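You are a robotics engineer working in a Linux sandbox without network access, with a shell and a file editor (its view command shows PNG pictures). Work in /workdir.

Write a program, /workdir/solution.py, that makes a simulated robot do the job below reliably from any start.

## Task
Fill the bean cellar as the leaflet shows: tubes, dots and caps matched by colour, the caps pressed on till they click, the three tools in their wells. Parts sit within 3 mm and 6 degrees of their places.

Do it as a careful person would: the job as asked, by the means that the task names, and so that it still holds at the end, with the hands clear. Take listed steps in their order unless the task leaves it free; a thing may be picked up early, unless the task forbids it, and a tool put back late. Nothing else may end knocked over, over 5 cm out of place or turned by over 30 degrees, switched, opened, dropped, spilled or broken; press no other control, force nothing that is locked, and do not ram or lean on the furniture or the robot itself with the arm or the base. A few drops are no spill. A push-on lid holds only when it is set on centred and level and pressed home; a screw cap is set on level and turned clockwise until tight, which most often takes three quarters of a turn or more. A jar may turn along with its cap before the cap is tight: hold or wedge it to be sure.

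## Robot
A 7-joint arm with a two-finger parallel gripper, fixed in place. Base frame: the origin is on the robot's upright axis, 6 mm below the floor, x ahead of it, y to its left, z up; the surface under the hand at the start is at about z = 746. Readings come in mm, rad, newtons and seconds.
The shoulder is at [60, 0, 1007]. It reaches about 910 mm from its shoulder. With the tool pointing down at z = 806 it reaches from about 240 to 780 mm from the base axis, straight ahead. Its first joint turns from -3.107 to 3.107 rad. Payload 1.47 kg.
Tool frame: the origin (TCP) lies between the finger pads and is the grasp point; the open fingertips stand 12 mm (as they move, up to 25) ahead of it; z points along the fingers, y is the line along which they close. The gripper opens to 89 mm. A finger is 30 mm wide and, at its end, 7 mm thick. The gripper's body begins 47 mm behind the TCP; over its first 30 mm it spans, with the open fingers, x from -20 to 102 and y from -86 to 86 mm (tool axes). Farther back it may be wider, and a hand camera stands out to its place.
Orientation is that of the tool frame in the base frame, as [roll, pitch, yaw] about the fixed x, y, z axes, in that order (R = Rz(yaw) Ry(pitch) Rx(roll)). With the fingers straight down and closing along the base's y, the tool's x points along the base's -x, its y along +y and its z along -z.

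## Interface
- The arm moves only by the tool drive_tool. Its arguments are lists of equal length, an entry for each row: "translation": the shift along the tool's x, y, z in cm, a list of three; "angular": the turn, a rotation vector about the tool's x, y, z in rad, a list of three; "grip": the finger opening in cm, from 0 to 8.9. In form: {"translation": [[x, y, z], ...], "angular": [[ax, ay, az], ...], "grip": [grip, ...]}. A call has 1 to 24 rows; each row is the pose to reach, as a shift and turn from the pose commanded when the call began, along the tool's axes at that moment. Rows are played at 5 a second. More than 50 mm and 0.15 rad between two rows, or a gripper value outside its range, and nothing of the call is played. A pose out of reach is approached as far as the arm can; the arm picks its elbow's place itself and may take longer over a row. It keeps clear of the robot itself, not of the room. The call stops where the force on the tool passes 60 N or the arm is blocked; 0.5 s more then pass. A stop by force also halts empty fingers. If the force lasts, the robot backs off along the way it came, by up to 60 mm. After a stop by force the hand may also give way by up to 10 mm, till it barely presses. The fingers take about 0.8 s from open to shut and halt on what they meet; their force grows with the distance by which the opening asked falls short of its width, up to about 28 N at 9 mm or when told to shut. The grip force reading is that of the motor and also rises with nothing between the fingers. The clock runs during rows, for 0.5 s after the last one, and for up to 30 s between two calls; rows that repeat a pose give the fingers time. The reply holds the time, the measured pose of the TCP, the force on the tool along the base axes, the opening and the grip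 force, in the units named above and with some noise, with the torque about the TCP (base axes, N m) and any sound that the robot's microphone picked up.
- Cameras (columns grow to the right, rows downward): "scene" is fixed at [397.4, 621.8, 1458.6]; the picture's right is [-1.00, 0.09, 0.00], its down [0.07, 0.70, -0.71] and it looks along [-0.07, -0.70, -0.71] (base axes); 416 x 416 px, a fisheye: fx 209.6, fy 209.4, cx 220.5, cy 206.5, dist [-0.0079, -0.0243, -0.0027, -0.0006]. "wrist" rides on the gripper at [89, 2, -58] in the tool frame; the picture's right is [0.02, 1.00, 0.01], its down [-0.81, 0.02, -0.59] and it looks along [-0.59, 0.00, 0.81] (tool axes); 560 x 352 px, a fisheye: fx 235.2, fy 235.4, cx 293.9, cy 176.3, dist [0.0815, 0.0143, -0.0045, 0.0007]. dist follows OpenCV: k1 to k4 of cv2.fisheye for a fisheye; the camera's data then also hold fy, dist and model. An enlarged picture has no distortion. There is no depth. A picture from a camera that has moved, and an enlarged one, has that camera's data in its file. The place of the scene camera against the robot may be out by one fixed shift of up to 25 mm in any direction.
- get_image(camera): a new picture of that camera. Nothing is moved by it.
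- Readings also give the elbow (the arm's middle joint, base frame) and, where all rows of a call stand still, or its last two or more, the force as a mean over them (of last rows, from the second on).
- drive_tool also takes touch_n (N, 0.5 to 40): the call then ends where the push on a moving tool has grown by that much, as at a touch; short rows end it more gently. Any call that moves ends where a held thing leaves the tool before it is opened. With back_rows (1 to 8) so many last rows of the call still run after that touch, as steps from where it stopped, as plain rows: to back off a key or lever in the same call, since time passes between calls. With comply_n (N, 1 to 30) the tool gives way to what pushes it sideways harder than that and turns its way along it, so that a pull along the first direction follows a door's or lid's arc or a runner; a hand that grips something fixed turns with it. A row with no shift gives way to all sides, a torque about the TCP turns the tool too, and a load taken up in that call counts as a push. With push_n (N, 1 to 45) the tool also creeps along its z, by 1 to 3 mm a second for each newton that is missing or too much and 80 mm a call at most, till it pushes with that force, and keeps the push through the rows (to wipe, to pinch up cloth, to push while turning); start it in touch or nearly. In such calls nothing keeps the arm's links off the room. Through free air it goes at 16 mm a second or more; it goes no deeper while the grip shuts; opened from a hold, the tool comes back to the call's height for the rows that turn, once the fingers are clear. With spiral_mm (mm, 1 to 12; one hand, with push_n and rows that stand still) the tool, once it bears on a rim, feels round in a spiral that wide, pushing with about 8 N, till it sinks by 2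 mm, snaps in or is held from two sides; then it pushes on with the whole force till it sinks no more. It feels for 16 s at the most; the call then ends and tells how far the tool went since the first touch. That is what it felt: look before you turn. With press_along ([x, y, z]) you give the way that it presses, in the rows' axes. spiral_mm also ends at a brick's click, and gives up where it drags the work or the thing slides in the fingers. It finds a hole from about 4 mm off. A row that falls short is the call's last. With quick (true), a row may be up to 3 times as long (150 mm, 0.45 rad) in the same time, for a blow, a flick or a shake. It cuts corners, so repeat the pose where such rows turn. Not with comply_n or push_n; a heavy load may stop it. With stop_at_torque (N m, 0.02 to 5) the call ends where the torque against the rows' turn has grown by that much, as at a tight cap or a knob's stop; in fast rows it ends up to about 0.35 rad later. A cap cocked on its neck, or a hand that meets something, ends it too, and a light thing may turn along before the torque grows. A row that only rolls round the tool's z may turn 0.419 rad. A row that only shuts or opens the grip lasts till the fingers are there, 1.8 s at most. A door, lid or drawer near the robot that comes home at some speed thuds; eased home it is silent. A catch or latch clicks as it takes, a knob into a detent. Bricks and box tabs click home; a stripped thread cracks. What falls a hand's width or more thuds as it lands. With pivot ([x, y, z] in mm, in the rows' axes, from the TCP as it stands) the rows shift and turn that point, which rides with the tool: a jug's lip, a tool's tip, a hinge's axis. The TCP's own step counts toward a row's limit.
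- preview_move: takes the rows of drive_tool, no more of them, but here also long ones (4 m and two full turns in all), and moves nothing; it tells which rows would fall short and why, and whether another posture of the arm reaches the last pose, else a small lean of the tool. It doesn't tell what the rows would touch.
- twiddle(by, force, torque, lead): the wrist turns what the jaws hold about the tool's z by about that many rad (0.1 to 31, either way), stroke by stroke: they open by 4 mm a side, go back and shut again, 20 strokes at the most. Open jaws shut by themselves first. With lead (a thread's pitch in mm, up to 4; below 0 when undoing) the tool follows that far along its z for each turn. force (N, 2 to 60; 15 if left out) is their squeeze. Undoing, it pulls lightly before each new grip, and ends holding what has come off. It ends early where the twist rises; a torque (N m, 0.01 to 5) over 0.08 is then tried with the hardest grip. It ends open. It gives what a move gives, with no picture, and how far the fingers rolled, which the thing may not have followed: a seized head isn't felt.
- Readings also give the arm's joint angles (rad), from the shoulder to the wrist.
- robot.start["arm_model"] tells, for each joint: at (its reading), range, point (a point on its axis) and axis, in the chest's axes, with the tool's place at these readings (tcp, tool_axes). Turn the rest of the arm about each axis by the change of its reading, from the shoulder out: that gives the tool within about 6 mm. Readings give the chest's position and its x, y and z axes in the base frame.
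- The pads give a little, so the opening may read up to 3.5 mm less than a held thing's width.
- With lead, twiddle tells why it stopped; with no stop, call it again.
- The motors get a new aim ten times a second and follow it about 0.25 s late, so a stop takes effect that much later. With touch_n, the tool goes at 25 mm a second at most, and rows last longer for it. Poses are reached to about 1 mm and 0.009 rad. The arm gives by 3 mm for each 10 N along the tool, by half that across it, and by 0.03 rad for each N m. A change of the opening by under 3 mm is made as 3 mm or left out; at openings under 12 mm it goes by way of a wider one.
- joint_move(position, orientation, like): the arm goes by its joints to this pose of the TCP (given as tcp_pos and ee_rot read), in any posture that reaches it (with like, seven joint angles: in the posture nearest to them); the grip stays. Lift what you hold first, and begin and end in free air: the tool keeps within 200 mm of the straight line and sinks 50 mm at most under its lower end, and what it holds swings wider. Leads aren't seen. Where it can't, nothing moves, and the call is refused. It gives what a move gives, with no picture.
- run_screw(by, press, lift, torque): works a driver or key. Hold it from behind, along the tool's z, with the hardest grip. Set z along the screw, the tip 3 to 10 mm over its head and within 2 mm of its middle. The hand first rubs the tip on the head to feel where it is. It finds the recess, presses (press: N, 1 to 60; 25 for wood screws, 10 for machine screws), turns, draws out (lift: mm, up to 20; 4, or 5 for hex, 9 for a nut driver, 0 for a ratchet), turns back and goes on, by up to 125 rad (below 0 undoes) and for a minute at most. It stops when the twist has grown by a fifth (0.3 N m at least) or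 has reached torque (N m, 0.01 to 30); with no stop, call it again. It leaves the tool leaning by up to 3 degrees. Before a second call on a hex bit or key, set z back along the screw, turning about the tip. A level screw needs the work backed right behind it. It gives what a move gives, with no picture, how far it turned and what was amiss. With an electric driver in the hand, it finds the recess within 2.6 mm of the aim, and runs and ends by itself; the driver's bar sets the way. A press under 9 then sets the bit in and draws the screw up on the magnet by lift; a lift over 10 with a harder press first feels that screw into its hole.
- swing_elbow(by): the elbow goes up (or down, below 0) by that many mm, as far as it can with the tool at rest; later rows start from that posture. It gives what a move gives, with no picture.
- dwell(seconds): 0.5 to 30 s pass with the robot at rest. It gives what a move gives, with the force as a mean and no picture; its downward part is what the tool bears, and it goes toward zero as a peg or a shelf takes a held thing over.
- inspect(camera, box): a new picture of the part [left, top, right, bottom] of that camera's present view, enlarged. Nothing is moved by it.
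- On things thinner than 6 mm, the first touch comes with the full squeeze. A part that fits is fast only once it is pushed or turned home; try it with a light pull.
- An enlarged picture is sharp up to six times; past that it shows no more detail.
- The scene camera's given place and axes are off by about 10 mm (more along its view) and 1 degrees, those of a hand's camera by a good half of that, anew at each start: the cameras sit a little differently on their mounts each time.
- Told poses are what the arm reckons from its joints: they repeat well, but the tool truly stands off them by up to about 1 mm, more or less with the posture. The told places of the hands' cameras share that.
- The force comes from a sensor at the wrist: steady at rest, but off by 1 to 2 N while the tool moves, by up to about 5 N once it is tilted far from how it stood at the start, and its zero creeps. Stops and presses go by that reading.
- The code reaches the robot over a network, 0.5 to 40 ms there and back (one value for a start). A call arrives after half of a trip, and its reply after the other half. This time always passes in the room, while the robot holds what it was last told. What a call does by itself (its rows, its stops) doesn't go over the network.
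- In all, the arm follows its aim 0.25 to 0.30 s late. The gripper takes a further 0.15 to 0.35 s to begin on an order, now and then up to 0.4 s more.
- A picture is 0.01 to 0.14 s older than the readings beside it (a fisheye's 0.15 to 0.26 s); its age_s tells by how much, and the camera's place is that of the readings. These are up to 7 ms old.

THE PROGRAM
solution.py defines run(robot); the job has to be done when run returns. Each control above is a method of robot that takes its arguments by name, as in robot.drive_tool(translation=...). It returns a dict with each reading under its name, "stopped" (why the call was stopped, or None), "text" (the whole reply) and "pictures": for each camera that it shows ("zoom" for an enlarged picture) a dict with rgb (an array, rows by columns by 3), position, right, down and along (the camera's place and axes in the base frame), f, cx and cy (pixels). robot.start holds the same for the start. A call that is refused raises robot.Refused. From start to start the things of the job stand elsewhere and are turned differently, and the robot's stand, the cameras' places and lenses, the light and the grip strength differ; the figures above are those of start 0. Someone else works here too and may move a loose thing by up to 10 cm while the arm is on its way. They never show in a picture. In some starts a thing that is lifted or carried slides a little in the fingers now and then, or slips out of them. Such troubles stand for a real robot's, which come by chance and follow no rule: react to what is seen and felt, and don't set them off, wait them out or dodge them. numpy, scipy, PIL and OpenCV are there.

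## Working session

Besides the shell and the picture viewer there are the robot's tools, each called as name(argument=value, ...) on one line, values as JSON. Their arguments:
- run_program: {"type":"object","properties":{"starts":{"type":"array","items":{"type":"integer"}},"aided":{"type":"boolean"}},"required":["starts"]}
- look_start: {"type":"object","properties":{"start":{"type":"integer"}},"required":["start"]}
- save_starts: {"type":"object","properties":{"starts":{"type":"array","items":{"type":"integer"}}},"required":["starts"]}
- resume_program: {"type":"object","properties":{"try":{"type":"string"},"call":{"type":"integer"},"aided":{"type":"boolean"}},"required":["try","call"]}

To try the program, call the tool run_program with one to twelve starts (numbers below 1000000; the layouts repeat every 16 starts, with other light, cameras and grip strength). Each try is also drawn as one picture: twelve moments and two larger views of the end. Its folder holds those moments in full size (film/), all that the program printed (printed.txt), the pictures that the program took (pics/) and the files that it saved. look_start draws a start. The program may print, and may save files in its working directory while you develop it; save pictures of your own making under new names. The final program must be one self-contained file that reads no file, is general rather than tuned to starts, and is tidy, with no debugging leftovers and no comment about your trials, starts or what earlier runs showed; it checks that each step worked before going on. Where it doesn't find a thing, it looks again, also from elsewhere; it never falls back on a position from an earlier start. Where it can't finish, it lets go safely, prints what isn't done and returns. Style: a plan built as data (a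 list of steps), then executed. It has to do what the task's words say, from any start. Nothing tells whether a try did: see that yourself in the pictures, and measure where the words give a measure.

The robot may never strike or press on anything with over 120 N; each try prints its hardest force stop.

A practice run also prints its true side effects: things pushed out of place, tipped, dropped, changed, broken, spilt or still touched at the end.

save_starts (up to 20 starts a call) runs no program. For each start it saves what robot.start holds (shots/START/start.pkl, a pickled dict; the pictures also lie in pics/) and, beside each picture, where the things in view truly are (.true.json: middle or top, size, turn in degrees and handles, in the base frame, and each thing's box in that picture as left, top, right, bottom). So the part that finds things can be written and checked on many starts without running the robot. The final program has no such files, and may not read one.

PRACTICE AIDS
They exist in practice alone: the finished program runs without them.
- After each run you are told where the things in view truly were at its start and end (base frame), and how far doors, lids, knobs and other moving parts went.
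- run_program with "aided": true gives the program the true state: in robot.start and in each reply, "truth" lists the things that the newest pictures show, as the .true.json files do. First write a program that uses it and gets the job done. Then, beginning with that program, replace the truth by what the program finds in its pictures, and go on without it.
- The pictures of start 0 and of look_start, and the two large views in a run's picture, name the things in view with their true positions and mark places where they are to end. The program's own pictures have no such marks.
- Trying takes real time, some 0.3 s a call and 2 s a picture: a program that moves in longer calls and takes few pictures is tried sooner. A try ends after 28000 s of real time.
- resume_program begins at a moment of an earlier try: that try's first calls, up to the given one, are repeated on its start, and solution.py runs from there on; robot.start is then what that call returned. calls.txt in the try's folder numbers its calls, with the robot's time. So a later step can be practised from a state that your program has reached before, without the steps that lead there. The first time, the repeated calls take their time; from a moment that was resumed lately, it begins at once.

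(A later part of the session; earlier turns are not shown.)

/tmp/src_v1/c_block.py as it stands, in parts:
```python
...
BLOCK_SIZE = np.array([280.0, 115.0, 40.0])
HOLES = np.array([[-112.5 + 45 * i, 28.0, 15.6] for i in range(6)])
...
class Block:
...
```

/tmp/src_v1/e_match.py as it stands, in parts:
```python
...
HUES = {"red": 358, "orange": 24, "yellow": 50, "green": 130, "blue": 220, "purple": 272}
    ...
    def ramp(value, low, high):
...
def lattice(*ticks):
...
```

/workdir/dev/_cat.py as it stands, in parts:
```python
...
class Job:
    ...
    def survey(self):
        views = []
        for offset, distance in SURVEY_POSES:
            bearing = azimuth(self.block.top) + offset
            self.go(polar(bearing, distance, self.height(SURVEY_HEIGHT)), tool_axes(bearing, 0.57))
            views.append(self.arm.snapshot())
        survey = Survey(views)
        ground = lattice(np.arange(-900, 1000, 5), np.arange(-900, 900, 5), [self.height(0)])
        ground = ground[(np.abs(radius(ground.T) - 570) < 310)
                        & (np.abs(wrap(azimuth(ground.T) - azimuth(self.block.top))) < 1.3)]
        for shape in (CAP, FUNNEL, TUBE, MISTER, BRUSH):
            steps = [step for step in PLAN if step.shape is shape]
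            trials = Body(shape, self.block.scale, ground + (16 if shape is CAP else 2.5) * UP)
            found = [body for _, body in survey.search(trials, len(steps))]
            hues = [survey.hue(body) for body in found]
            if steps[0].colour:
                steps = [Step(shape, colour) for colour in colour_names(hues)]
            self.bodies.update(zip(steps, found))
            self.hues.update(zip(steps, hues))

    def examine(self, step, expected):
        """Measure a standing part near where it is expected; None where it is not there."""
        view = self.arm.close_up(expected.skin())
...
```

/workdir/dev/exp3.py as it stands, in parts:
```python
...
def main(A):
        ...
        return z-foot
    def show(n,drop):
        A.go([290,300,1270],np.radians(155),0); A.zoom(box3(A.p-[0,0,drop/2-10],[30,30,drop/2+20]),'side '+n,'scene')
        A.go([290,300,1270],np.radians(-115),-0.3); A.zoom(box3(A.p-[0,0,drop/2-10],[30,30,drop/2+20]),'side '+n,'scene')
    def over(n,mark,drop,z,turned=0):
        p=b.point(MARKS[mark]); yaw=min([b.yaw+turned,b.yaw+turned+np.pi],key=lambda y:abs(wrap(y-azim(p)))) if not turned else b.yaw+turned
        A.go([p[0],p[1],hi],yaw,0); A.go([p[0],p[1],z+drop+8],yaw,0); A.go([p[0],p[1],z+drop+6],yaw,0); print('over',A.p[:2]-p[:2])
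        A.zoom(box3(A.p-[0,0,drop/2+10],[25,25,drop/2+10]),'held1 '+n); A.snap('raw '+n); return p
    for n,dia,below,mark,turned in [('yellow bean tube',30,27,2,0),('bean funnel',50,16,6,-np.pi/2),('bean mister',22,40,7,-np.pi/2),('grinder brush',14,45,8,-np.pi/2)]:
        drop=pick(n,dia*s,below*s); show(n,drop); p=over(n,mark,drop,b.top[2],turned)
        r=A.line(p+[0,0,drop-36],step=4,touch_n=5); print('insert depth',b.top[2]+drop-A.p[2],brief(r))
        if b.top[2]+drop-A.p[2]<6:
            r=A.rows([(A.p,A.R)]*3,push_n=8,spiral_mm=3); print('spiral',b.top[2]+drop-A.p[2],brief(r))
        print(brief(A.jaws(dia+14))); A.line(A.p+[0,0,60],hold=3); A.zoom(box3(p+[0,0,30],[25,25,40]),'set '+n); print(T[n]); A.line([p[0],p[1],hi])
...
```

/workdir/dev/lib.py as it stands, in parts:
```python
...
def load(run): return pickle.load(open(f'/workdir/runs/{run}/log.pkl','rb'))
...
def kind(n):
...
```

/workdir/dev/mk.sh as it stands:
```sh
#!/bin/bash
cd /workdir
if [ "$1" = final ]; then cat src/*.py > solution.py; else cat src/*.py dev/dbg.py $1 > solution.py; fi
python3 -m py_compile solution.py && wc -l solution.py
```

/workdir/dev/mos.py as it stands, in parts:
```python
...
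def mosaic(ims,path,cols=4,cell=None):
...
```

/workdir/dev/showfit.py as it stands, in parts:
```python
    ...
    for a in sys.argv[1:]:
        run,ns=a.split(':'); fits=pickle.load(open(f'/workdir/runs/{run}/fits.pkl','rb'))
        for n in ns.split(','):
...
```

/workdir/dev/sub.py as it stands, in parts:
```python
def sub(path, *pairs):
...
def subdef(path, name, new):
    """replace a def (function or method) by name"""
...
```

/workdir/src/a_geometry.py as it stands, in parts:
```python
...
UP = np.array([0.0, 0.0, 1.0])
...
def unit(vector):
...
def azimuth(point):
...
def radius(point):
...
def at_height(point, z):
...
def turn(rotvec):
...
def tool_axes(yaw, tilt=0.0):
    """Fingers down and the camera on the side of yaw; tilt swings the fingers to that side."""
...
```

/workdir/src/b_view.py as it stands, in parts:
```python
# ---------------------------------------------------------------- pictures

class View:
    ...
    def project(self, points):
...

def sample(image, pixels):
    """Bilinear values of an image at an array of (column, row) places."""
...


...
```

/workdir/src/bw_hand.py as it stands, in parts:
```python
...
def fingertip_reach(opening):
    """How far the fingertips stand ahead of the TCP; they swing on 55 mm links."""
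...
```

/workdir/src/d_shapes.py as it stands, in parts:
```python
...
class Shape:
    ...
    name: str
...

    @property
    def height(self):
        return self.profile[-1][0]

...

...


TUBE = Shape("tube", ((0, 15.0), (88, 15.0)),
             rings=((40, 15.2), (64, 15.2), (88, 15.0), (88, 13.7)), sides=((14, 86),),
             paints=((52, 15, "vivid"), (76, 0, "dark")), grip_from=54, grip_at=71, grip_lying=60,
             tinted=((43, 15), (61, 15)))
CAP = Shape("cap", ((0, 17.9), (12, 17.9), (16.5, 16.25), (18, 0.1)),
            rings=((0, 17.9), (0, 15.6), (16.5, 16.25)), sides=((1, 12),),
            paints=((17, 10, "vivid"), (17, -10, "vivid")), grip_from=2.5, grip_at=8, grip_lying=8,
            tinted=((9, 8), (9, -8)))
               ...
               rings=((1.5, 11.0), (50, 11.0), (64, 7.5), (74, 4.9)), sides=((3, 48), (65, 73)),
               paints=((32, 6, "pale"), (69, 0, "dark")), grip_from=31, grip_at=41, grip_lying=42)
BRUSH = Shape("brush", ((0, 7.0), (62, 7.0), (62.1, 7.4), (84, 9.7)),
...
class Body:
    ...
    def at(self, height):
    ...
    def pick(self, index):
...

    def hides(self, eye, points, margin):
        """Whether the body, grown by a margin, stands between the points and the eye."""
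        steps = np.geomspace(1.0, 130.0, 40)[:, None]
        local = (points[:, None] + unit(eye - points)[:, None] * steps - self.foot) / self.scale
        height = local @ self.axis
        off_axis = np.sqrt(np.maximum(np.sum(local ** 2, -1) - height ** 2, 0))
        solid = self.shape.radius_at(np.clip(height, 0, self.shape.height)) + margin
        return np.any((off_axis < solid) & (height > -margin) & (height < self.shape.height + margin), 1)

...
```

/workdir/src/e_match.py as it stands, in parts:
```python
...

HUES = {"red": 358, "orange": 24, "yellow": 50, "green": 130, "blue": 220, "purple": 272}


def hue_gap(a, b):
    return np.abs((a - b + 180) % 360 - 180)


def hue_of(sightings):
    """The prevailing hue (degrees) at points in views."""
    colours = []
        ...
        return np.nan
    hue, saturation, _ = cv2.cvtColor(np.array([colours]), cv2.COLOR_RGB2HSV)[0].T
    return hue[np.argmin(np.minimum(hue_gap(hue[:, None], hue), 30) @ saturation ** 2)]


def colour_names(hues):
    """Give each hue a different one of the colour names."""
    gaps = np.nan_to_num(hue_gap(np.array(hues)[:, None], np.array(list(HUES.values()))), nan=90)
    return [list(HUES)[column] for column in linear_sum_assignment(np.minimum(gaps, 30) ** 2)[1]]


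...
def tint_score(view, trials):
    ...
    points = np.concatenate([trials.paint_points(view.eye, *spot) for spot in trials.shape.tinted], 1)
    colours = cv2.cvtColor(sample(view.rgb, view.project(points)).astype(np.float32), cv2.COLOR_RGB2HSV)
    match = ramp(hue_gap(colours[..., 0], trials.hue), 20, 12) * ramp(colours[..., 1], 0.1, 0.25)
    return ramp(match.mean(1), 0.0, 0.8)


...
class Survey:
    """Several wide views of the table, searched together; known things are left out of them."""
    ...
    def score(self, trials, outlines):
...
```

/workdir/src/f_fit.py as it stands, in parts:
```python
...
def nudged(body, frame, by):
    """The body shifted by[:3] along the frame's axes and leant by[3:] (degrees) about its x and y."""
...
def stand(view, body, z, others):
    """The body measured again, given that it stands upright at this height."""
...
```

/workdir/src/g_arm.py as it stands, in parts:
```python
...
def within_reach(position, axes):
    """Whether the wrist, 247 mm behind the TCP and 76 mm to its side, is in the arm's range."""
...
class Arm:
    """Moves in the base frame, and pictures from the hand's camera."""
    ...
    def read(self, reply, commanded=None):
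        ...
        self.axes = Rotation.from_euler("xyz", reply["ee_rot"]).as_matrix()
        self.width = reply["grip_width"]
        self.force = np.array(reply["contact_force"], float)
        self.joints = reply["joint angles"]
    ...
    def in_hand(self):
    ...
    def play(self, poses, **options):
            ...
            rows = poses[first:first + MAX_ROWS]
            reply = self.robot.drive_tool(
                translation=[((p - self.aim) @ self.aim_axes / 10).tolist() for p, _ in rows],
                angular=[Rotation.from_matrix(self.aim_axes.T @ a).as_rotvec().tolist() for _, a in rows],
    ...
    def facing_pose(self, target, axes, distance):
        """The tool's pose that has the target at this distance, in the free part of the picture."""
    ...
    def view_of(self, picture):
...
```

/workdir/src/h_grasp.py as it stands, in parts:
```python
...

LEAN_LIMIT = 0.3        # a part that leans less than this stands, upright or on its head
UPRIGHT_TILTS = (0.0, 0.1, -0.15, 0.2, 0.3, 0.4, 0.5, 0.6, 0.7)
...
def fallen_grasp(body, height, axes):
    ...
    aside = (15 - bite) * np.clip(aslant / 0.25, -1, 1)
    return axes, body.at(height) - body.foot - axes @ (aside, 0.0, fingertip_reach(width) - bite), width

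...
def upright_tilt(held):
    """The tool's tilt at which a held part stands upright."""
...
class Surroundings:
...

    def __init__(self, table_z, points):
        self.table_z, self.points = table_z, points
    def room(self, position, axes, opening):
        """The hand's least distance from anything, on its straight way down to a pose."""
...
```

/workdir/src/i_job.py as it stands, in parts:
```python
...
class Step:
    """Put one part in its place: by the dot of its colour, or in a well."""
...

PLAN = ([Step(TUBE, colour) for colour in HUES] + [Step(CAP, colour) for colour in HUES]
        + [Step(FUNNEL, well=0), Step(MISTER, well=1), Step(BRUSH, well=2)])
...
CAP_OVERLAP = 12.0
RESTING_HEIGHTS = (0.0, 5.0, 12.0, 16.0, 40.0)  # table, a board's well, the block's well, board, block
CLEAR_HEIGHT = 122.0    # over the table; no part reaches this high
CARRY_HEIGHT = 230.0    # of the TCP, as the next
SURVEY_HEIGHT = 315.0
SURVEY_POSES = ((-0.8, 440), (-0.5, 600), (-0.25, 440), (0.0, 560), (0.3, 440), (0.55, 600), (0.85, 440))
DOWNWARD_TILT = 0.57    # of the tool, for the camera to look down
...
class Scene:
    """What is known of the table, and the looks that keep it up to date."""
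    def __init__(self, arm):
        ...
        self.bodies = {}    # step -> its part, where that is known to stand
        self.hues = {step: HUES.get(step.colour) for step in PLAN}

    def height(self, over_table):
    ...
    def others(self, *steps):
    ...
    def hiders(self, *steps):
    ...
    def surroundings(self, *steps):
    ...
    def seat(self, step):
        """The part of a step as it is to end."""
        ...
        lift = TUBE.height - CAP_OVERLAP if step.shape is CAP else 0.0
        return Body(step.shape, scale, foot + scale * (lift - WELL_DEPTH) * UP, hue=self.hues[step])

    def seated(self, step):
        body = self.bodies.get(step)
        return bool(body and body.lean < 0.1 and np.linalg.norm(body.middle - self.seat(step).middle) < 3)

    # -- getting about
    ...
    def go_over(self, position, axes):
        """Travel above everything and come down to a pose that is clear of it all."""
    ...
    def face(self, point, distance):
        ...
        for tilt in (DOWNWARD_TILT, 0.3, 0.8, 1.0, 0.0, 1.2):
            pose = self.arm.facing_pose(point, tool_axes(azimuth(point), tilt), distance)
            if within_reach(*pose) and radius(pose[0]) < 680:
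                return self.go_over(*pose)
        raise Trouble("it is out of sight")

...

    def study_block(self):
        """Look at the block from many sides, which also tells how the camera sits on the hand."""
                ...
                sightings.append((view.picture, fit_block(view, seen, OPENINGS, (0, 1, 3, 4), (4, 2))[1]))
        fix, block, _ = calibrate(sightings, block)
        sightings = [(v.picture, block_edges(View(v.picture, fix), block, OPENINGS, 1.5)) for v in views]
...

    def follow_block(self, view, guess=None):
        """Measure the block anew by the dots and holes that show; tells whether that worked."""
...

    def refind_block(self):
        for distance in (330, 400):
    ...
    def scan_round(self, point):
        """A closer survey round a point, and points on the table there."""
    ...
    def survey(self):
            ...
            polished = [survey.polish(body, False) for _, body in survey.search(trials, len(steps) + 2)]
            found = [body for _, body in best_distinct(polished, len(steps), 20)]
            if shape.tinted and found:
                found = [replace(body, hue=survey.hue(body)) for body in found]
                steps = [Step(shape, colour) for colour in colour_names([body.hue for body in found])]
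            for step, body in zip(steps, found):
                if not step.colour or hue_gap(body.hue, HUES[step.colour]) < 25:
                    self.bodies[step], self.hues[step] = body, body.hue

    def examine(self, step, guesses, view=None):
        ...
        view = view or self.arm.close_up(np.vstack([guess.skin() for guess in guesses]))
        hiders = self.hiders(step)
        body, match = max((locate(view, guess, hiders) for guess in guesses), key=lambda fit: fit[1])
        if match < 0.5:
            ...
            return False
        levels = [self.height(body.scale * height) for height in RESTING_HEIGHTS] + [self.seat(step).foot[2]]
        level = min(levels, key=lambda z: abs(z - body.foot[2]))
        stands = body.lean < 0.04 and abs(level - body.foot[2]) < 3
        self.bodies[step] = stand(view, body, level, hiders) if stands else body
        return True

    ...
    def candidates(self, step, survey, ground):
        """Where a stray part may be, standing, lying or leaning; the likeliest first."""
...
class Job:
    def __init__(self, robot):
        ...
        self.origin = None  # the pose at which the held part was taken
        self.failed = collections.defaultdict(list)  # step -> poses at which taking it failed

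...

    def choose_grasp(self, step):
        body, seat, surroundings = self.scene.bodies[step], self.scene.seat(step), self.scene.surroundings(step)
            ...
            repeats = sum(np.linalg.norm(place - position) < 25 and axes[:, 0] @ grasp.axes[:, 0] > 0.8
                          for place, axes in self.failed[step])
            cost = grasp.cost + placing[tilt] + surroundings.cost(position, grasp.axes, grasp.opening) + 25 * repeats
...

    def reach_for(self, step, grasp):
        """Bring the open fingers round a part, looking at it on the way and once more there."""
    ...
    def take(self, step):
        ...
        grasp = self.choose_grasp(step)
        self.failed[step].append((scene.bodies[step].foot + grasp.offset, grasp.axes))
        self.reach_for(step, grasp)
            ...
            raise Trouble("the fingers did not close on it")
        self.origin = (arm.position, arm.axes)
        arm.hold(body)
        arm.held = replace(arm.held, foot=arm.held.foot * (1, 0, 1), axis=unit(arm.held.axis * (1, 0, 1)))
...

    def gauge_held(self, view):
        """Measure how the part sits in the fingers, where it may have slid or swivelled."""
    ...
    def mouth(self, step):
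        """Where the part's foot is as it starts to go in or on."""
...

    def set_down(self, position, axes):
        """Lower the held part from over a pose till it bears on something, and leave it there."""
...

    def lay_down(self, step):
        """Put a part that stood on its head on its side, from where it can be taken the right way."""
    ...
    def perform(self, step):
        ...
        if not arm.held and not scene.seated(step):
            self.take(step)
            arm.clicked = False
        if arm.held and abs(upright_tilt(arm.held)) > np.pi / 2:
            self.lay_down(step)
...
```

```bash
cd /workdir && python3 - <<'EOF'
import sys; sys.path.insert(0,'dev')
from sub import *
sub('src/h_grasp.py',("axes @ (aside, 0.0, fingertip_reach(width) - bite)","axes @ (-aside, 0.0, fingertip_reach(width) - bite)"),
("LEAN_LIMIT = 0.3 ","CARRY_HEIGHT = 230.0    # of the TCP over the table\nLEAN_LIMIT = 0.3 "))
sub('src/d_shapes.py',("grip_from=31, grip_at=41","grip_from=34, grip_at=42"))
sub('src/c_block.py',('''    @property
    def table_z''','''    def hides(self, eye, points, margin):
        """Whether the block, grown by a margin, stands between the points and the eye."""
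        middle = self.top - self.scale * BLOCK_SIZE[2] / 2 * UP
        local = (sight_lines(eye, points) - middle) @ turn(self.yaw * UP)
        return np.any(np.all(np.abs(local) < self.scale * BLOCK_SIZE / 2 + margin, 2), 1)

    @property
    def table_z'''))
sub('src/d_shapes.py',('''        steps = np.geomspace(1.0, 130.0, 40)[:, None]
        local = (points[:, None] + unit(eye - points)[:, None] * steps - self.foot) / self.scale
''','''        local = (sight_lines(eye, points) - self.foot) / self.scale
'''))
sub('src/b_view.py',("def sample(",'''def sight_lines(eye, points):
    """For each point, places on the first stretch of its way to the eye."""
    return points[:, None] + unit(eye - points)[:, None] * np.geomspace(1.0, 130.0, 40)[:, None]


def sample('''))
sub('src/i_job.py',
("RESTING_HEIGHTS = (0.0, 5.0, 12.0, 16.0, 40.0)  # table, a board's well, the block's well, board, block","RESTING_HEIGHTS = (0.0, 5.0, 16.0, 40.0)  # on the table, in a board's well, on a board, on the block"),
("CARRY_HEIGHT = 230.0    # of the TCP, as the next\nSURVEY_HEIGHT = 315.0\n","SURVEY_HEIGHT = 315.0   # of the TCP\n"),
('''        body = self.bodies.get(step)
        return bool(body and body.lean < 0.1 and np.linalg.norm(body.middle - self.seat(step).middle) < 3)
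''','''        """Whether the part is in its place; a cap may still have to be pressed down."""
        if step not in self.bodies or self.bodies[step].lean > 0.1:
            return False
        error = self.bodies[step].middle - self.seat(step).middle
        return np.hypot(*error[:2]) < 3 and -3 < error[2] < (9 if step.shape is CAP else 3)
'''),
("        hiders = self.hiders(step)\n","        hiders = self.hiders(step) + [self.block]\n"),
('''        levels = [self.height(body.scale * height) for height in RESTING_HEIGHTS] + [self.seat(step).foot[2]]
        level = min(levels, key=lambda z: abs(z - body.foot[2]))
        stands = body.lean < 0.04 and abs(level - body.foot[2]) < 3
        self.bodies[step] = stand(view, body, level, hiders) if stands else body
''','''        self.bodies[step] = body
        levels = [self.seat(step).foot[2]] if self.seated(step) else self.height(body.scale * np.array(RESTING_HEIGHTS))
        level = min(levels, key=lambda z: abs(z - body.foot[2]))
        if body.lean < 0.05 and abs(level - body.foot[2]) < 3:
            self.bodies[step] = stand(view, body, level, hiders)
'''),
('''            pose = self.arm.facing_pose(point, tool_axes(azimuth(point), tilt), distance)
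            if within_reach(*pose) and radius(pose[0]) < 680:
                return self.go_over(*pose)
''','''            position, axes = self.arm.facing_pose(point, tool_axes(azimuth(point), tilt), distance)
            position = at_height(position, max(position[2], self.height(CLEAR_HEIGHT + 35)))
            if within_reach(position, axes) and radius(position) < 680:
                return self.go_over(position, axes)
'''),
("            self.take(step)\n            arm.clicked = False\n","            self.take(step)\n"),
("        self.origin = (arm.position, arm.axes)\n","        self.origin, arm.clicked = (arm.position, arm.axes), False\n"),
("self.failed = collections.defaultdict(list)  # step -> poses at which taking it failed","self.tried = collections.defaultdict(list)  # step -> poses at which it was tried to take its part"),
("for place, axes in self.failed[step]","for place, axes in self.tried[step]"),("self.failed[step].append","self.tried[step].append"))
EOF
cat > dev/dbg.py <<'EOF'


# ======== practice harness (not part of the final program)
import pickle as _pk, traceback as _tb, time as _time
_G = dict(job=None, truth={}, fits=[], scans=[], n=0, clock=0., step=None, ev=[], taps=0, stack=[], drops={}, skip=[], low={}, press=[])
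_f = open('trace.txt', 'w')
np.set_printoptions(precision=1, suppress=True, linewidth=200)
def _log(*a): print('[%d %.0fs]' % (_G['n'], _G['clock']), *a, file=_f, flush=True)
def _ev(t): _G['ev'].append('%d:%s' % (_G['n'], t))
def _name(step):
    return {'tube': '%s bean tube' % step.colour, 'cap': '%s tube cap' % step.colour, 'funnel': 'bean funnel', 'mister': 'bean mister', 'brush': 'grinder brush'}[step.shape.name]
def _tr(step):
    t = _G['truth'].get(_name(step)) if step else None
    return '' if not t else 'T%s/%s' % (np.array(t['centre']).astype(int), t['tilt'])
_enc = lambda b: (b.shape.name, b.scale, b.foot, b.axis, b.hue) if isinstance(b, Body) else ('block', b.top, b.yaw, b.scale)
_pic = lambda view: {k: v for k, v in view.picture.items() if k not in ('rgb', 'covered')}
class _Spy:
    def __init__(s, r): s.r = r; s.start = r.start; s.Refused = r.Refused; s.rng = np.random.default_rng(int(abs(sum(r.start['tcp_pos'])) * 10 + r.start['pictures']['wrist']['f'] * 100))
    def drop(s, kw):
        n = len(kw['grip']); k = int(s.rng.integers(1, n - 4)); g = kw['grip'][0]
        s.r.drive_tool(translation=kw['translation'][:k + 4], angular=kw['angular'][:k + 4], grip=[g] * k + [min(8.9, g + 2.5)] * 4); _G['n'] += 1
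        _ev('DROP')
        return s.r.drive_tool(translation=[[0, 0, 0]] * 2, angular=[[0, 0, 0]] * 2, grip=[g] * 2)
    def __getattr__(s, name):
        def call(**kw):
            _G['n'] += 1
            try:
                if name == 'drive_tool' and _G['stack'][-2:] == ['carry', 'go'] and len(kw['grip']) > 8 and _G['drops'].get(str(_G['step']), 0) > 0:
                    _G['drops'][str(_G['step'])] -= 1; r = s.drop(kw)
                else: r = getattr(s.r, name)(**kw)
            except Exception as e: _log(name, 'REFUSED', e); _ev('REFUSED ' + name); raise
            seen = {t['name']: t for t in r.get('truth') or []}
            for k, t in seen.items():
                o = _G.setdefault('last', {}).get(k); j = _G['job']
                if o and np.linalg.norm(np.subtract(o['centre'], t['centre'])) > 4 and not (j.arm.held and k == _name(_G['step'])):
                    _log('MOVED', k, o['centre'], t['centre'], t['tilt'], 'tcp was', j.arm.position)
                _G['last'][k] = t
            _G['truth'] = seen
            for p in r.get('pictures', {}).values(): p['n'] = _G['n']
            if 'tcp_pos' in r:
                _G['clock'] = r['clock']
                extra = [l[:110] for l in r['text'].split('\n') if not l.startswith(('clock', 'tcp_pos', 'ee_rot', 'contact_f', 'mean f', 'wrist_t', 'grip_w', 'finger_f', 'joint', 'elbow', 'chest'))]
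                extra = [l.replace('the force on the tool changed by as much as was asked', 'TOUCH').split('; the commanded')[0] for l in extra]
                _log('  ', name[:1], len(kw.get('grip', [])), *['%s%s' % (k[0], v) for k, v in kw.items() if k.endswith(('_n', '_mm'))], np.array(r['tcp_pos']), 'F', np.array(r['contact_force']).round().astype(int), 'w', r['grip_width'], *extra, _tr(_G['step']))
                for l in extra:
                    if 'TOUCH' not in l and l != 'heard: snap': _ev(l[:50])
                    if l == 'heard: snap': _G['press'].append(round(max(r['contact_force'][2], _G['job'].arm.force[2])))
            return r
        return call
def _hook(owner, name, after=None, quiet=False):
    old = globals()[name] if owner is None else getattr(owner, name, None)
    if old is None: return
    def new(*a, **k):
        if owner is Job:
            _G['job'] = a[0]
            if name == 'perform': _G['step'] = a[1]
        if after is None and not quiet: _log(name.upper(), *[x for x in a[1:] if isinstance(x, Step)])
        _G['stack'].append(name)
        try: r = old(*a, **k)
        except Trouble as e:
            if not hasattr(e, 'seen'): e.seen = 1; _log('TROUBLE', name, e); _ev('!')
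            raise
        finally: _G['stack'].pop()
        if after: after(r, *a)
        return r
    if owner is None: globals()[name] = new
    else: setattr(owner, name, new)
def _m(r, view, body, frame, nudges, spread, others=()):
    where = [s for s in _G['stack'] if s not in ('work', 'perform', 'take')][-1:] or ['']
    _G['fits'].append(dict(n=_G['n'], where=where[0], step=str(_G['step']), pic=_pic(view), fix=_G['job'].arm.fix, guess=_enc(body), fit=_enc(r[0]), share=r[1], others=[_enc(o) for o in others], truth=_G['truth']))
    _log('measure', where[0], body.shape.name, '%.2f' % r[1], 'd', (r[0].at(body.shape.grip_at) - body.at(body.shape.grip_at)) @ frame, 'ax', np.degrees((r[0].axis - body.axis) @ frame)[:2], 'mid', r[0].middle, '/%.0f' % np.degrees(r[0].lean), _tr(_G['step']))
_hook(None, 'measure', _m)
_hook(None, 'calibrate', lambda r, *a: _log('calibrate', len(a[0]), r[0][:3], np.degrees(r[0][3:]), r[1], r[2]))
_hook(None, 'best_distinct', lambda r, scored, count, *a: count < 10 and _log('best', [('%.2f' % s, b.middle.round().astype(int).tolist(), round(np.degrees(b.lean))) for s, b in r], 'next %.2f' % max([s for s, b in scored if all(np.linalg.norm(b.middle - o.middle) > 30 for _, o in r)] or [0])))
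_hook(Scene, 'scan', lambda r, sc, *a: _G['scans'].append(dict(n=_G['n'], step=str(_G['step']), pics=[_pic(l[0]) for l in r.layers], fix=sc.arm.fix, block=_enc(sc.block), known=[_enc(o) for o in sc.others()], hue=sc.hues.get(_G['step']), truth=dict(_G.get('last', {})))))
for _n in ('study_block', 'survey', 'seek', 'refind_block'): _hook(Scene, _n)
_hook(Scene, 'go', quiet=True)
for _n in ('perform', 'enter', 'press', 'set_down', 'lay_down', 'drag', 'look_over'): _hook(Job, _n)
for _n in ('work', 'take', 'reach_for', 'carry', 'place', 'line_up'): _hook(Job, _n, quiet=True)
_hook(Job, '__init__', lambda r, j, *a: j.done.extend(s for s in PLAN if _G['skip'] and str(s) not in _G['skip']))
def _held(r, j, *a):
    h = j.arm.held; o = _G.get('held'); _G['held'] = (j.origin, h)
    _log('held', h.foot, '%.1f' % np.degrees(upright_tilt(h)), 'mid', j.arm.in_hand().middle, _tr(_G['step']))
    g = _G['fits'][-1]['guess']; d = np.linalg.norm(g[2] - j.arm.in_hand().foot)
    if d > 2.5: _ev('slid %.0f' % d)
_hook(Job, 'gauge_held', _held)
_hook(Scene, 'follow_block', lambda r, sc, *a: _log('block', r, sc.block.top, '%.2f' % np.degrees(sc.block.yaw)))
_hook(Job, 'depth', lambda r, j, s: (_G.update(taps=_G['taps'] + (r < 3)), _log('depth %.2f' % r, 'off', (j.arm.in_hand().foot - j.mouth(s))[:2] @ j.arm.axes[:2, :2])))
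_hook(Job, 'choose_grasp', lambda r, j, s, *a: r and _log('grasp', np.degrees(Rotation.from_matrix(r.axes).as_euler('xyz')).round(), 'az %.0f' % np.degrees(azimuth(j.scene.bodies[s].foot)), 'open %.0f' % r.opening, 'room %.1f' % j.scene.surroundings(s).room(j.scene.bodies[s].foot + r.offset, r.axes, r.opening)))
_run = run
def run(robot):
    t0 = _time.time()
    try: _run(_Spy(robot))
    except Exception: _log(_tb.format_exc()); print('CRASH', _tb.format_exc()[-300:])
    _pk.dump(_G['fits'], open('fits.pkl', 'wb')); _pk.dump(_G['scans'], open('scans.pkl', 'wb'))
    print('missed taps', _G['taps'], 'snaps', _G['press'], 'real %.0f cpu %.0f' % (_time.time() - t0, _time.process_time()), ' ; '.join(_G['ev'])[:600])
EOF
dev/mk.sh && cat > dev/t7.py <<'EOF'
from lib import *
import types
for run in ['005_start16','005_start19','005_start25','005_start12','005_start20']:
    L=load(run); T=L[0]['all']; fix,b=pickle.load(open(f'runs/{run}/cal.pkl','rb')); V=[]
    for p in L:
        if p['tag']=='survey':
            a=types.SimpleNamespace(position=p['tcp'],axes=p['R'],width=p['width'],fix=fix); V.append(Arm.view_of(a,p))
    t0=time.time(); sc=Scene(types.SimpleNamespace(held=None)); sc.block=Block(b.top,b.yaw,b.scale); sc.holes=dict(zip(HUES,HOLES))
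    sc.scan=lambda *a: Survey(V,sc.others()); sc.survey()
    print(run,' '.join('%s%s:%.0f/%.0f'%(str(s)[:2],s.shape.name[0],np.linalg.norm((B.middle-t)[:2]),(B.middle-t)[2]) for s,B in sc.bodies.items() for t in [[t['centre'] for n,t in T.items() if kind(n) is s.shape and n.startswith(s.colour or '')][0]]),'%.0fs'%(time.time()-t0))
    j=Job.__new__(Job); j.scene=sc; j.tried=collections.defaultdict(list); t0=time.time()
    print('   ',[round(float(j.choose_grasp(s).cost)) for s in PLAN],'%.1fs'%(time.time()-t0))
s=PLAN[-1]; B=sc.bodies.pop(s); t0=time.time(); print(B.middle,[(c.middle,c.lean) for c in sc.candidates(s,*sc.scan_round(B.middle))],time.time()-t0)
EOF
python3 dev/t7.py
```

```text
1566 solution.py
005_start16 blc:1/-3 yec:1/-2 rec:0/-1 orc:0/-2 puc:0/-2 grc:0/-1 fuf:5/1 ort:1/-2 ret:1/-5 yet:2/-5 grt:0/-5 blt:1/-3 put:1/-3 mim:1/1 brb:2/1 5s
    [0, 0, 0, 0, 0, 0, 1, 0, 0, 1, 1, 0, 0, 6, 0] 0.7s
005_start19 blc:0/-1 rec:0/-1 orc:1/-0 yec:1/-2 puc:1/-2 grc:1/1 fuf:2/-1 yet:2/-4 grt:1/-1 blt:2/-2 ret:3/-6 ort:4/-2 mim:2/3 brb:2/1 4sTraceback (most recent call last):
  File "/workdir/dev/t7.py", line 12, in <module>
    print('   ',[round(float(j.choose_grasp(s).cost)) for s in PLAN],'%.1fs'%(time.time()-t0))
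                             ~~~~~~~~~~~~~~^^^
  File "/workdir/dev/_cat.py", line 1226, in choose_grasp
    body, seat, surroundings = self.scene.bodies[step], self.scene.seat(step), self.scene.surroundings(step)
                               ~~~~~~~~~~~~~~~~~^^^^^^
KeyError: Step(shape=Shape(name='tube', profile=((0, 15.0), (88, 15.0)), rings=((40, 15.2), (64, 15.2), (88, 15.0), (88, 13.7)), sides=((14, 86),), paints=((52, 15, 'vivid'), (76, 0, 'dark')), grip_from=54, grip_at=71, grip_lying=60, lying_slope=0.0, tinted=((43, 15), (61, 15))), colour='purple', well=None)
```

```bash
cd /workdir && cat > /tmp/h.py <<'EOF'
import sys; sys.path.insert(0,'/workdir/dev')
from lib import *
import types,_cat
old=_cat.colour_names
def cn(h): r=old(h); print(sorted(zip(r,np.round(h).astype(int).tolist()))); return r
_cat.colour_names=cn
ob=_cat.best_distinct
def bd(s,c,a): print([round(float(x),2) for x,_ in ob(s,c+2,a)],end=' '); return ob(s,c,a)
_cat.best_distinct=bd
for run in ['005_start16','005_start19','005_start25','005_start12','005_start20']:
    L=load(run); T=L[0]['all']; fix,b=pickle.load(open(f'runs/{run}/cal.pkl','rb')); V=[]
    for p in L:
        if p['tag']=='survey':
            a=types.SimpleNamespace(position=p['tcp'],axes=p['R'],width=p['width'],fix=fix); V.append(Arm.view_of(a,p))
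    sc=Scene(types.SimpleNamespace(held=None)); sc.block=Block(b.top,b.yaw,b.scale); sc.holes=dict(zip(HUES,HOLES))
    sc.scan=lambda *a: Survey(V,sc.others()); sc.survey(); print()
    if run.endswith('19'): mosaic([v.rgb for v in V[1::2]],'/tmp/m.png',3)
EOF
python3 /tmp/h.py
```

```text
[0.78, 0.74, 0.72, 0.69, 0.67, 0.61, 0.24, 0.23] [('blue', 221), ('green', 130), ('orange', 23), ('purple', 265), ('red', 359), ('yellow', 49)]
[0.49, 0.15, 0.14] [0.52, 0.51, 0.51, 0.45, 0.37, 0.3, 0.17, 0.15] [('blue', 227), ('green', 110), ('orange', 23), ('purple', 280), ('red', 10), ('yellow', 44)]
[0.4, 0.15, 0.13] [0.54, 0.29, 0.23] 
[0.77, 0.72, 0.69, 0.69, 0.67, 0.64, 0.32, 0.26] [('blue', 215), ('green', 122), ('orange', 17), ('purple', 265), ('red', 352), ('yellow', 43)]
[0.65, 0.23, 0.15] [0.52, 0.39, 0.38, 0.37, 0.32, 0.28, 0.15, 0.15] [('blue', 223), ('green', 107), ('orange', 15), ('purple', 301), ('red', 4), ('yellow', 38)]
[0.39, 0.17, 0.15] [0.55, 0.29, 0.24] 
[0.74, 0.71, 0.64, 0.61, 0.55, 0.52, 0.28, 0.26] [('blue', 216), ('green', 108), ('orange', 19), ('purple', 283), ('red', 358), ('yellow', 42)]
[0.62, 0.22, 0.15] [0.59, 0.55, 0.54, 0.5, 0.39, 0.38, 0.19, 0.17] [('blue', 225), ('green', 96), ('orange', 21), ('purple', 308), ('red', 10), ('yellow', 44)]
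[0.34, 0.12, 0.12] [0.62, 0.29, 0.24] 
[0.8, 0.73, 0.72, 0.68, 0.66, 0.56, 0.4, 0.28] [('blue', 214), ('green', 122), ('orange', 18), ('purple', 263), ('red', 351), ('yellow', 44)]
[0.7, 0.17, 0.16] [0.53, 0.51, 0.49, 0.44, 0.41, 0.36, 0.2, 0.16] [('blue', 221), ('green', 103), ('orange', 14), ('purple', 292), ('red', 0), ('yellow', 42)]
[0.39, 0.18, 0.14] [0.6, 0.32, 0.31] 
[0.81, 0.77, 0.76, 0.73, 0.71, 0.62, 0.21, 0.21] [('blue', 224), ('green', 128), ('orange', 24), ('purple', 270), ('red', 2), ('yellow', 47)]
[0.6, 0.17, 0.1] [0.51, 0.45, 0.45, 0.43, 0.39, 0.32, 0.13, 0.11] [('blue', 226), ('green', 124), ('orange', 22), ('purple', 278), ('red', 5), ('yellow', 46)]
[0.32, 0.16, 0.12] [0.58, 0.27, 0.23] 
```

View /tmp/m.png

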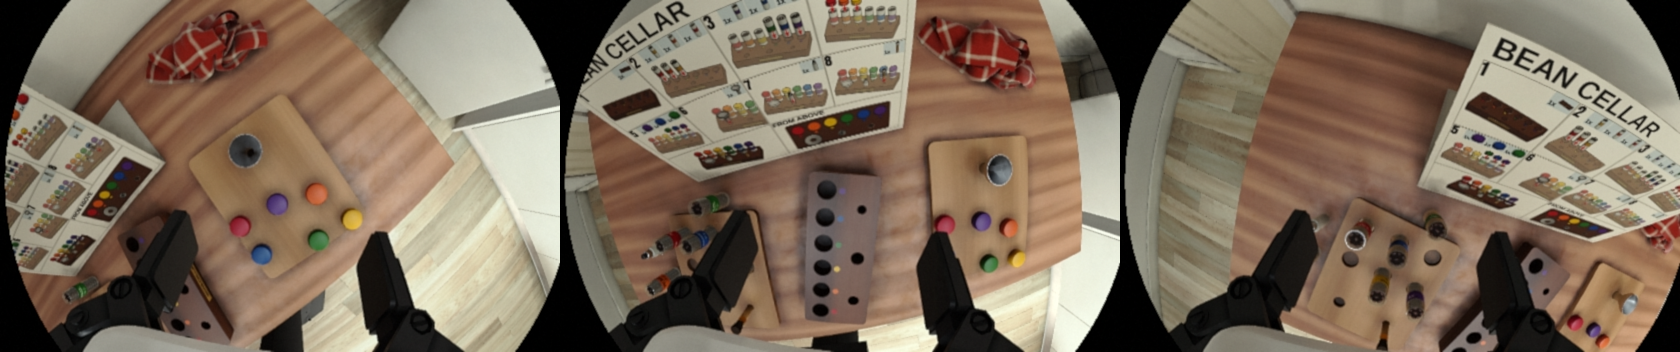

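```bash
cd /workdir && python3 - <<'EOF'
import sys; sys.path.insert(0,'dev')
from sub import *
sub('src/e_match.py',('HUES = {"red": 358, "orange": 24, "yellow": 50, "green": 130, "blue": 220, "purple": 272}',
 'COLOURS = ("red", "orange", "yellow", "green", "blue", "purple")\nCOLOUR_WHEEL = (-3, 21, 46, 122, 218, 269, 357, 381)  # their angles, and once more round to orange'),
('''def hue_gap(a, b):
    return np.abs((a - b + 180) % 360 - 180)
''','''def hue_and_saturation(colours):
    """Hues count from 0 to 6 here, one for each step from a colour to the next."""
    converted = cv2.cvtColor(colours.astype(np.float32), cv2.COLOR_RGB2HSV)
    return np.interp(converted[..., 0], COLOUR_WHEEL, range(8)), converted[..., 1]


def hue_gap(a, b):
    return np.abs((a - b + 3) % 6 - 3)
'''),('"""The prevailing hue (degrees) at','"""The prevailing hue at'),
('''    hue, saturation, _ = cv2.cvtColor(np.array([colours]), cv2.COLOR_RGB2HSV)[0].T
    return hue[np.argmin(np.minimum(hue_gap(hue[:, None], hue), 30) @ saturation ** 2)]
''','''    (hue,), (saturation,) = hue_and_saturation(np.array([colours]))
    return hue[np.argmin(np.minimum(hue_gap(hue[:, None], hue), 0.8) @ saturation ** 2)]
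'''),
('''    gaps = np.nan_to_num(hue_gap(np.array(hues)[:, None], np.array(list(HUES.values()))), nan=90)
    return [list(HUES)[column] for column in linear_sum_assignment(np.minimum(gaps, 30) ** 2)[1]]
''','''    gaps = np.nan_to_num(hue_gap(np.array(hues)[:, None], np.arange(6)), nan=1.5)
    return [COLOURS[column] for column in linear_sum_assignment(np.minimum(gaps, 1.5) ** 2)[1]]
'''),
('''    colours = cv2.cvtColor(sample(view.rgb, view.project(points)).astype(np.float32), cv2.COLOR_RGB2HSV)
    match = ramp(hue_gap(colours[..., 0], trials.hue), 20, 12) * ramp(colours[..., 1], 0.1, 0.25)
''','''    hue, saturation = hue_and_saturation(sample(view.rgb, view.project(points)))
    match = ramp(hue_gap(hue, trials.hue), 0.75, 0.45) * ramp(saturation, 0.1, 0.25)
'''))
sub('src/i_job.py',
("PLAN = ([Step(TUBE, colour) for colour in HUES] + [Step(CAP, colour) for colour in HUES]","PLAN = ([Step(TUBE, colour) for colour in COLOURS] + [Step(CAP, colour) for colour in COLOURS]"),
("        self.hues = {step: HUES.get(step.colour) for step in PLAN}\n","        self.hues = dict(zip(COLOURS, range(6)))  # colour -> its hue in this light\n"),
("hue=self.hues[step])","hue=self.hues.get(step.colour))"),
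('''            if shape.tinted and found:
                found = [replace(body, hue=survey.hue(body)) for body in found]
                steps = [Step(shape, colour) for colour in colour_names([body.hue for body in found])]
            for step, body in zip(steps, found):
                if not step.colour or hue_gap(body.hue, HUES[step.colour]) < 25:
                    self.bodies[step], self.hues[step] = body, body.hue
''','''            hues = [survey.hue(body) for body in found]
            if shape.tinted and found:
                steps = [Step(shape, colour) for colour in colour_names(hues)]
            for step, body, hue in zip(steps, found, hues):
                if shape is CAP and hue_gap(hue, self.hues[step.colour]) < 0.7:
                    self.hues[step.colour] = hue
                self.bodies[step] = replace(body, hue=self.hues.get(step.colour))
'''))
sub('dev/dbg.py',("sc.hues.get(_G['step'])","dict(sc.hues)"))
EOF
sed -i 's/zip(HUES/zip(COLOURS/' dev/t7.py; dev/mk.sh; python3 dev/t7.py
```

```text
1574 solution.py
005_start16 blc:1/-3 yec:1/-2 rec:0/-1 orc:0/-2 puc:0/-2 grc:0/-1 fuf:5/1 ort:1/-2 ret:1/-5 yet:2/-5 grt:0/-5 blt:1/-3 put:1/-3 mim:1/1 brb:2/1 5s
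    [0, 0, 0, 0, 0, 0, 1, 0, 0, 1, 1, 0, 0, 6, 0] 0.7s
005_start19 blc:0/-1 rec:0/-1 orc:1/-0 yec:1/-2 puc:1/-2 grc:1/1 fuf:2/-1 yet:2/-4 grt:1/-1 blt:2/-2 ret:3/-6 ort:4/-2 put:3/-2 mim:2/3 brb:2/1 5s
    [0, 0, 0, 0, 0, 0, 0, 0, 0, 0, 0, 0, 0, 0, 0] 0.5s
005_start25 rec:1/1 orc:1/-0 yec:2/-0 blc:1/-2 puc:1/-1 grc:1/-0 fuf:2/1 grt:1/-2 ort:0/-1 ret:1/-7 yet:0/-2 put:1/-7 blt:1/-5 mim:0/0 brb:0/1 5s
    [0, 0, 0, 0, 0, 0, 0, 0, 0, 0, 0, 0, 0, 0, 0] 0.6s
005_start12 blc:1/-2 yec:0/0 rec:1/0 orc:1/0 puc:1/0 grc:1/3 fuf:0/1 ort:0/-1 ret:0/-3 grt:1/-2 yet:0/-1 blt:0/-1 put:1/-2 mim:1/1 brb:0/1 5s
    [0, 0, 0, 3, 0, 0, 0, 0, 0, 0, 0, 0, 0, 0, 0] 0.5s
005_start20 blc:1/-2 rec:2/-1 yec:0/-0 orc:1/-1 puc:1/-1 grc:2/-1 fuf:1/2 ort:1/-1 yet:2/-1 ret:1/-3 blt:1/-0 put:1/-2 grt:2/-1 mim:1/1 brb:1/1 5s
    [6, 3, 0, 12, 6, 0, 0, 1, 1, 6, 0, 0, 9, 0, 0] 0.6s
[330. 481. 791.] [(array([330.  , 481.68, 790.66]), np.float64(0.041887902047842956)), (array([330.  , 482.21, 790.78]), np.float64(3.063052837250088)), (array([459.33, 343.23, 797.81]), np.float64(2.828402746719745))] 12.361757755279541
```

```bash
cd /workdir && python3 - <<'EOF'
import sys; sys.path.insert(0,'dev')
from sub import *
subdef('src/e_match.py','polish','''
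    def polish(self, body, free):
        """Slide the body, or move it every way if it is free, till it matches best; gives (score, body)."""
        ticks = np.array([0, -1, 1])
        nudges = lattice(ticks, ticks, *((ticks, 3 * ticks, 3 * ticks) if free else ([0], [0], [0])))
        for size in (3, 3, 3, 1.5, 1.5, 0.8):
            trials = nudged(body, body.frame, size * nudges)
            scores = self.score(trials, True)
            body = trials.pick(scores.argmax())
        return scores.max(), body
''')
EOF
dev/mk.sh; python3 dev/t7.py | grep 005
```

```text
1574 solution.py
005_start16 blc:0/-1 yec:1/-1 rec:0/-1 orc:0/-1 puc:1/-1 grc:1/-1 fuf:5/-3 yet:2/-3 ret:1/-3 ort:1/2 grt:1/-3 blt:2/-3 put:2/-3 mim:2/-3 brb:2/-3 6s
005_start19 blc:1/-1 rec:0/-1 yec:1/-1 orc:0/-1 puc:1/-1 grc:1/-1 fuf:3/-4 yet:2/-4 ret:3/-4 grt:1/2 blt:2/-4 ort:3/2 put:3/-4 mim:1/2 brb:3/-3 5s
005_start25 rec:2/-1 orc:2/-1 yec:3/-1 blc:1/-1 puc:2/-1 grc:1/-1 fuf:4/-3 ort:1/-3 ret:1/-3 grt:1/2 yet:1/-3 blt:1/-3 put:2/-3 mim:1/-4 brb:1/-3 5s
005_start12 blc:1/0 yec:1/0 rec:1/0 orc:1/0 puc:1/0 grc:1/0 fuf:1/-2 ort:0/-2 ret:0/-2 grt:2/2 yet:2/2 blt:1/-2 put:1/-2 mim:2/2 brb:1/-3 5s
005_start20 blc:2/2 rec:1/2 yec:1/2 orc:1/2 puc:2/2 grc:1/2 fuf:3/-2 ort:1/3 yet:3/-2 ret:1/-2 blt:1/-2 put:1/-2 grt:1/3 mim:2/3 brb:1/-2 5s
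```

run_program(starts=[0,6], aided=true)

```text
start 0: the program ran to its end; ended at 801 s after 504 calls; force stops 0; side effects: none; picture: runs/011_start0/film.png
truly, at the start (base frame, mm): bean cellar block middle [515.0, 309.0, 767.0], turned -31.0 degrees; red bean tube middle [603.0, 14.0, 796.0], turned 86.0 degrees; orange bean tube middle [170.0, 546.0, 791.0], turned -89.0 degrees; yellow bean tube middle [647.0, -34.0, 796.0], turned 27.0 degrees; green bean tube middle [612.0, 111.0, 796.0], turned 158.0 degrees; blue bean tube middle [559.0, 63.0, 796.0], turned 28.0 degrees; purple bean tube middle [656.0, 62.0, 796.0], turned 142.0 degrees; bean funnel middle [243.0, 399.0, 782.0], turned -109.0 degrees; bean mister middle [761.0, 89.0, 789.0], turned 71.0 degrees; grinder brush middle [693.0, 164.0, 794.0], turned -163.0 degrees; red tube cap middle [356.0, 528.0, 772.0], turned -49.0 degrees; orange tube cap middle [249.0, 501.0, 772.0], turned 112.0 degrees; yellow tube cap middle [299.0, 583.0, 772.0], turned -157.0 degrees; green tube cap middle [369.0, 441.0, 772.0], turned 124.0 degrees; blue tube cap middle [401.0, 500.0, 772.0], turned -26.0 degrees; purple tube cap middle [325.0, 484.0, 772.0], turned 91.0 degrees
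truly, at the end (base frame, mm): bean cellar block middle [515.0, 309.0, 767.0], turned -31.0 degrees; red bean tube middle [432.0, 392.0, 803.0], turned 144.0 degrees; orange bean tube middle [471.0, 368.0, 803.0], turned 162.0 degrees; yellow bean tube middle [510.0, 345.0, 803.0], turned 0.0 degrees; green bean tube middle [549.0, 322.0, 803.0], turned 124.0 degrees; bean funnel middle [425.0, 327.0, 789.0], turned -115.0 degrees; bean mister middle [500.0, 283.0, 796.0], turned 123.0 degrees; grinder brush middle [573.0, 239.0, 801.0], turned -119.0 degrees; red tube cap middle [432.0, 392.0, 844.0], turned -58.0 degrees; orange tube cap middle [471.0, 368.0, 844.0], turned 11.0 degrees; yellow tube cap middle [510.0, 345.0, 844.0], turned 104.0 degrees; green tube cap middle [549.0, 322.0, 844.0], turned 3.0 degrees; blue tube cap middle [588.0, 298.0, 844.0], turned -113.0 degrees; purple tube cap middle [627.0, 275.0, 844.0], turned -3.0 degrees; bean tube board middle [671.0, 75.0, 754.0], turned 132.0 degrees; bean cellar leaflet middle [666.0, 526.0, 879.0], turned -44.0 degrees
The bean cellar is filled.
missed taps 19 snaps [40, 39, 36, 39, 40, 40] real 1397 cpu 68

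start 6: the program ran to its end; ended at 759 s after 483 calls; force stops 0; side effects: none; picture: runs/011_start6/film.png
truly, at the start (base frame, mm): bean cellar block middle [480.0, 198.0, 757.0], turned -4.0 degrees; red bean tube middle [851.0, 117.0, 786.0], turned 17.0 degrees; orange bean tube middle [199.0, 503.0, 781.0], turned 123.0 degrees; yellow bean tube middle [254.0, 568.0, 781.0], turned -135.0 degrees; green bean tube middle [809.0, 62.0, 786.0], turned -145.0 degrees; blue bean tube middle [757.0, 100.0, 786.0], turned -90.0 degrees; purple bean tube middle [799.0, 156.0, 786.0], turned 98.0 degrees; bean funnel middle [341.0, 467.0, 772.0], turned 49.0 degrees; bean mister middle [706.0, 139.0, 779.0], turned 159.0 degrees; grinder brush middle [740.0, -5.0, 784.0], turned -71.0 degrees; red tube cap middle [347.0, 339.0, 762.0], turned 137.0 degrees; orange tube cap middle [316.0, 282.0, 762.0], turned -60.0 degrees; yellow tube cap middle [221.0, 409.0, 762.0], turned -46.0 degrees; green tube cap middle [246.0, 315.0, 762.0], turned 38.0 degrees; blue tube cap middle [299.0, 383.0, 762.0], turned 180.0 degrees; purple tube cap middle [178.0, 349.0, 762.0], turned -108.0 degrees
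truly, at the end (base frame, mm): bean cellar block middle [480.0, 198.0, 757.0], turned -4.0 degrees; red bean tube middle [370.0, 233.0, 793.0], turned 40.0 degrees; orange bean tube middle [415.0, 230.0, 793.0], turned 46.0 degrees; yellow bean tube middle [459.0, 228.0, 793.0], turned 145.0 degrees; green bean tube middle [504.0, 225.0, 793.0], turned -145.0 degrees; blue bean tube middle [548.0, 222.0, 793.0], turned -103.0 degrees; purple bean tube middle [594.0, 220.0, 793.0], turned 82.0 degrees; bean funnel middle [394.0, 174.0, 779.0], turned 76.0 degrees; bean mister middle [478.0, 168.0, 786.0], turned -126.0 degrees; grinder brush middle [562.0, 164.0, 791.0], turned 16.0 degrees; red tube cap middle [370.0, 233.0, 833.0], turned 114.0 degrees; orange tube cap middle [415.0, 230.0, 833.0], turned -69.0 degrees; yellow tube cap middle [459.0, 228.0, 833.0], turned -115.0 degrees; green tube cap middle [504.0, 225.0, 833.0], turned -20.0 degrees; blue tube cap middle [548.0, 222.0, 833.0], turned 119.0 degrees; purple tube cap middle [594.0, 220.0, 833.0], turned 177.0 degrees
The bean cellar is filled.
missed taps 19 snaps [19, 16, 24, 16, 22, 27] real 1303 cpu 65 288:the tool went since the first touch: [-0.6, -0.5,  ; 288:stopped in row 3: it sank and bears again, or is h
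```

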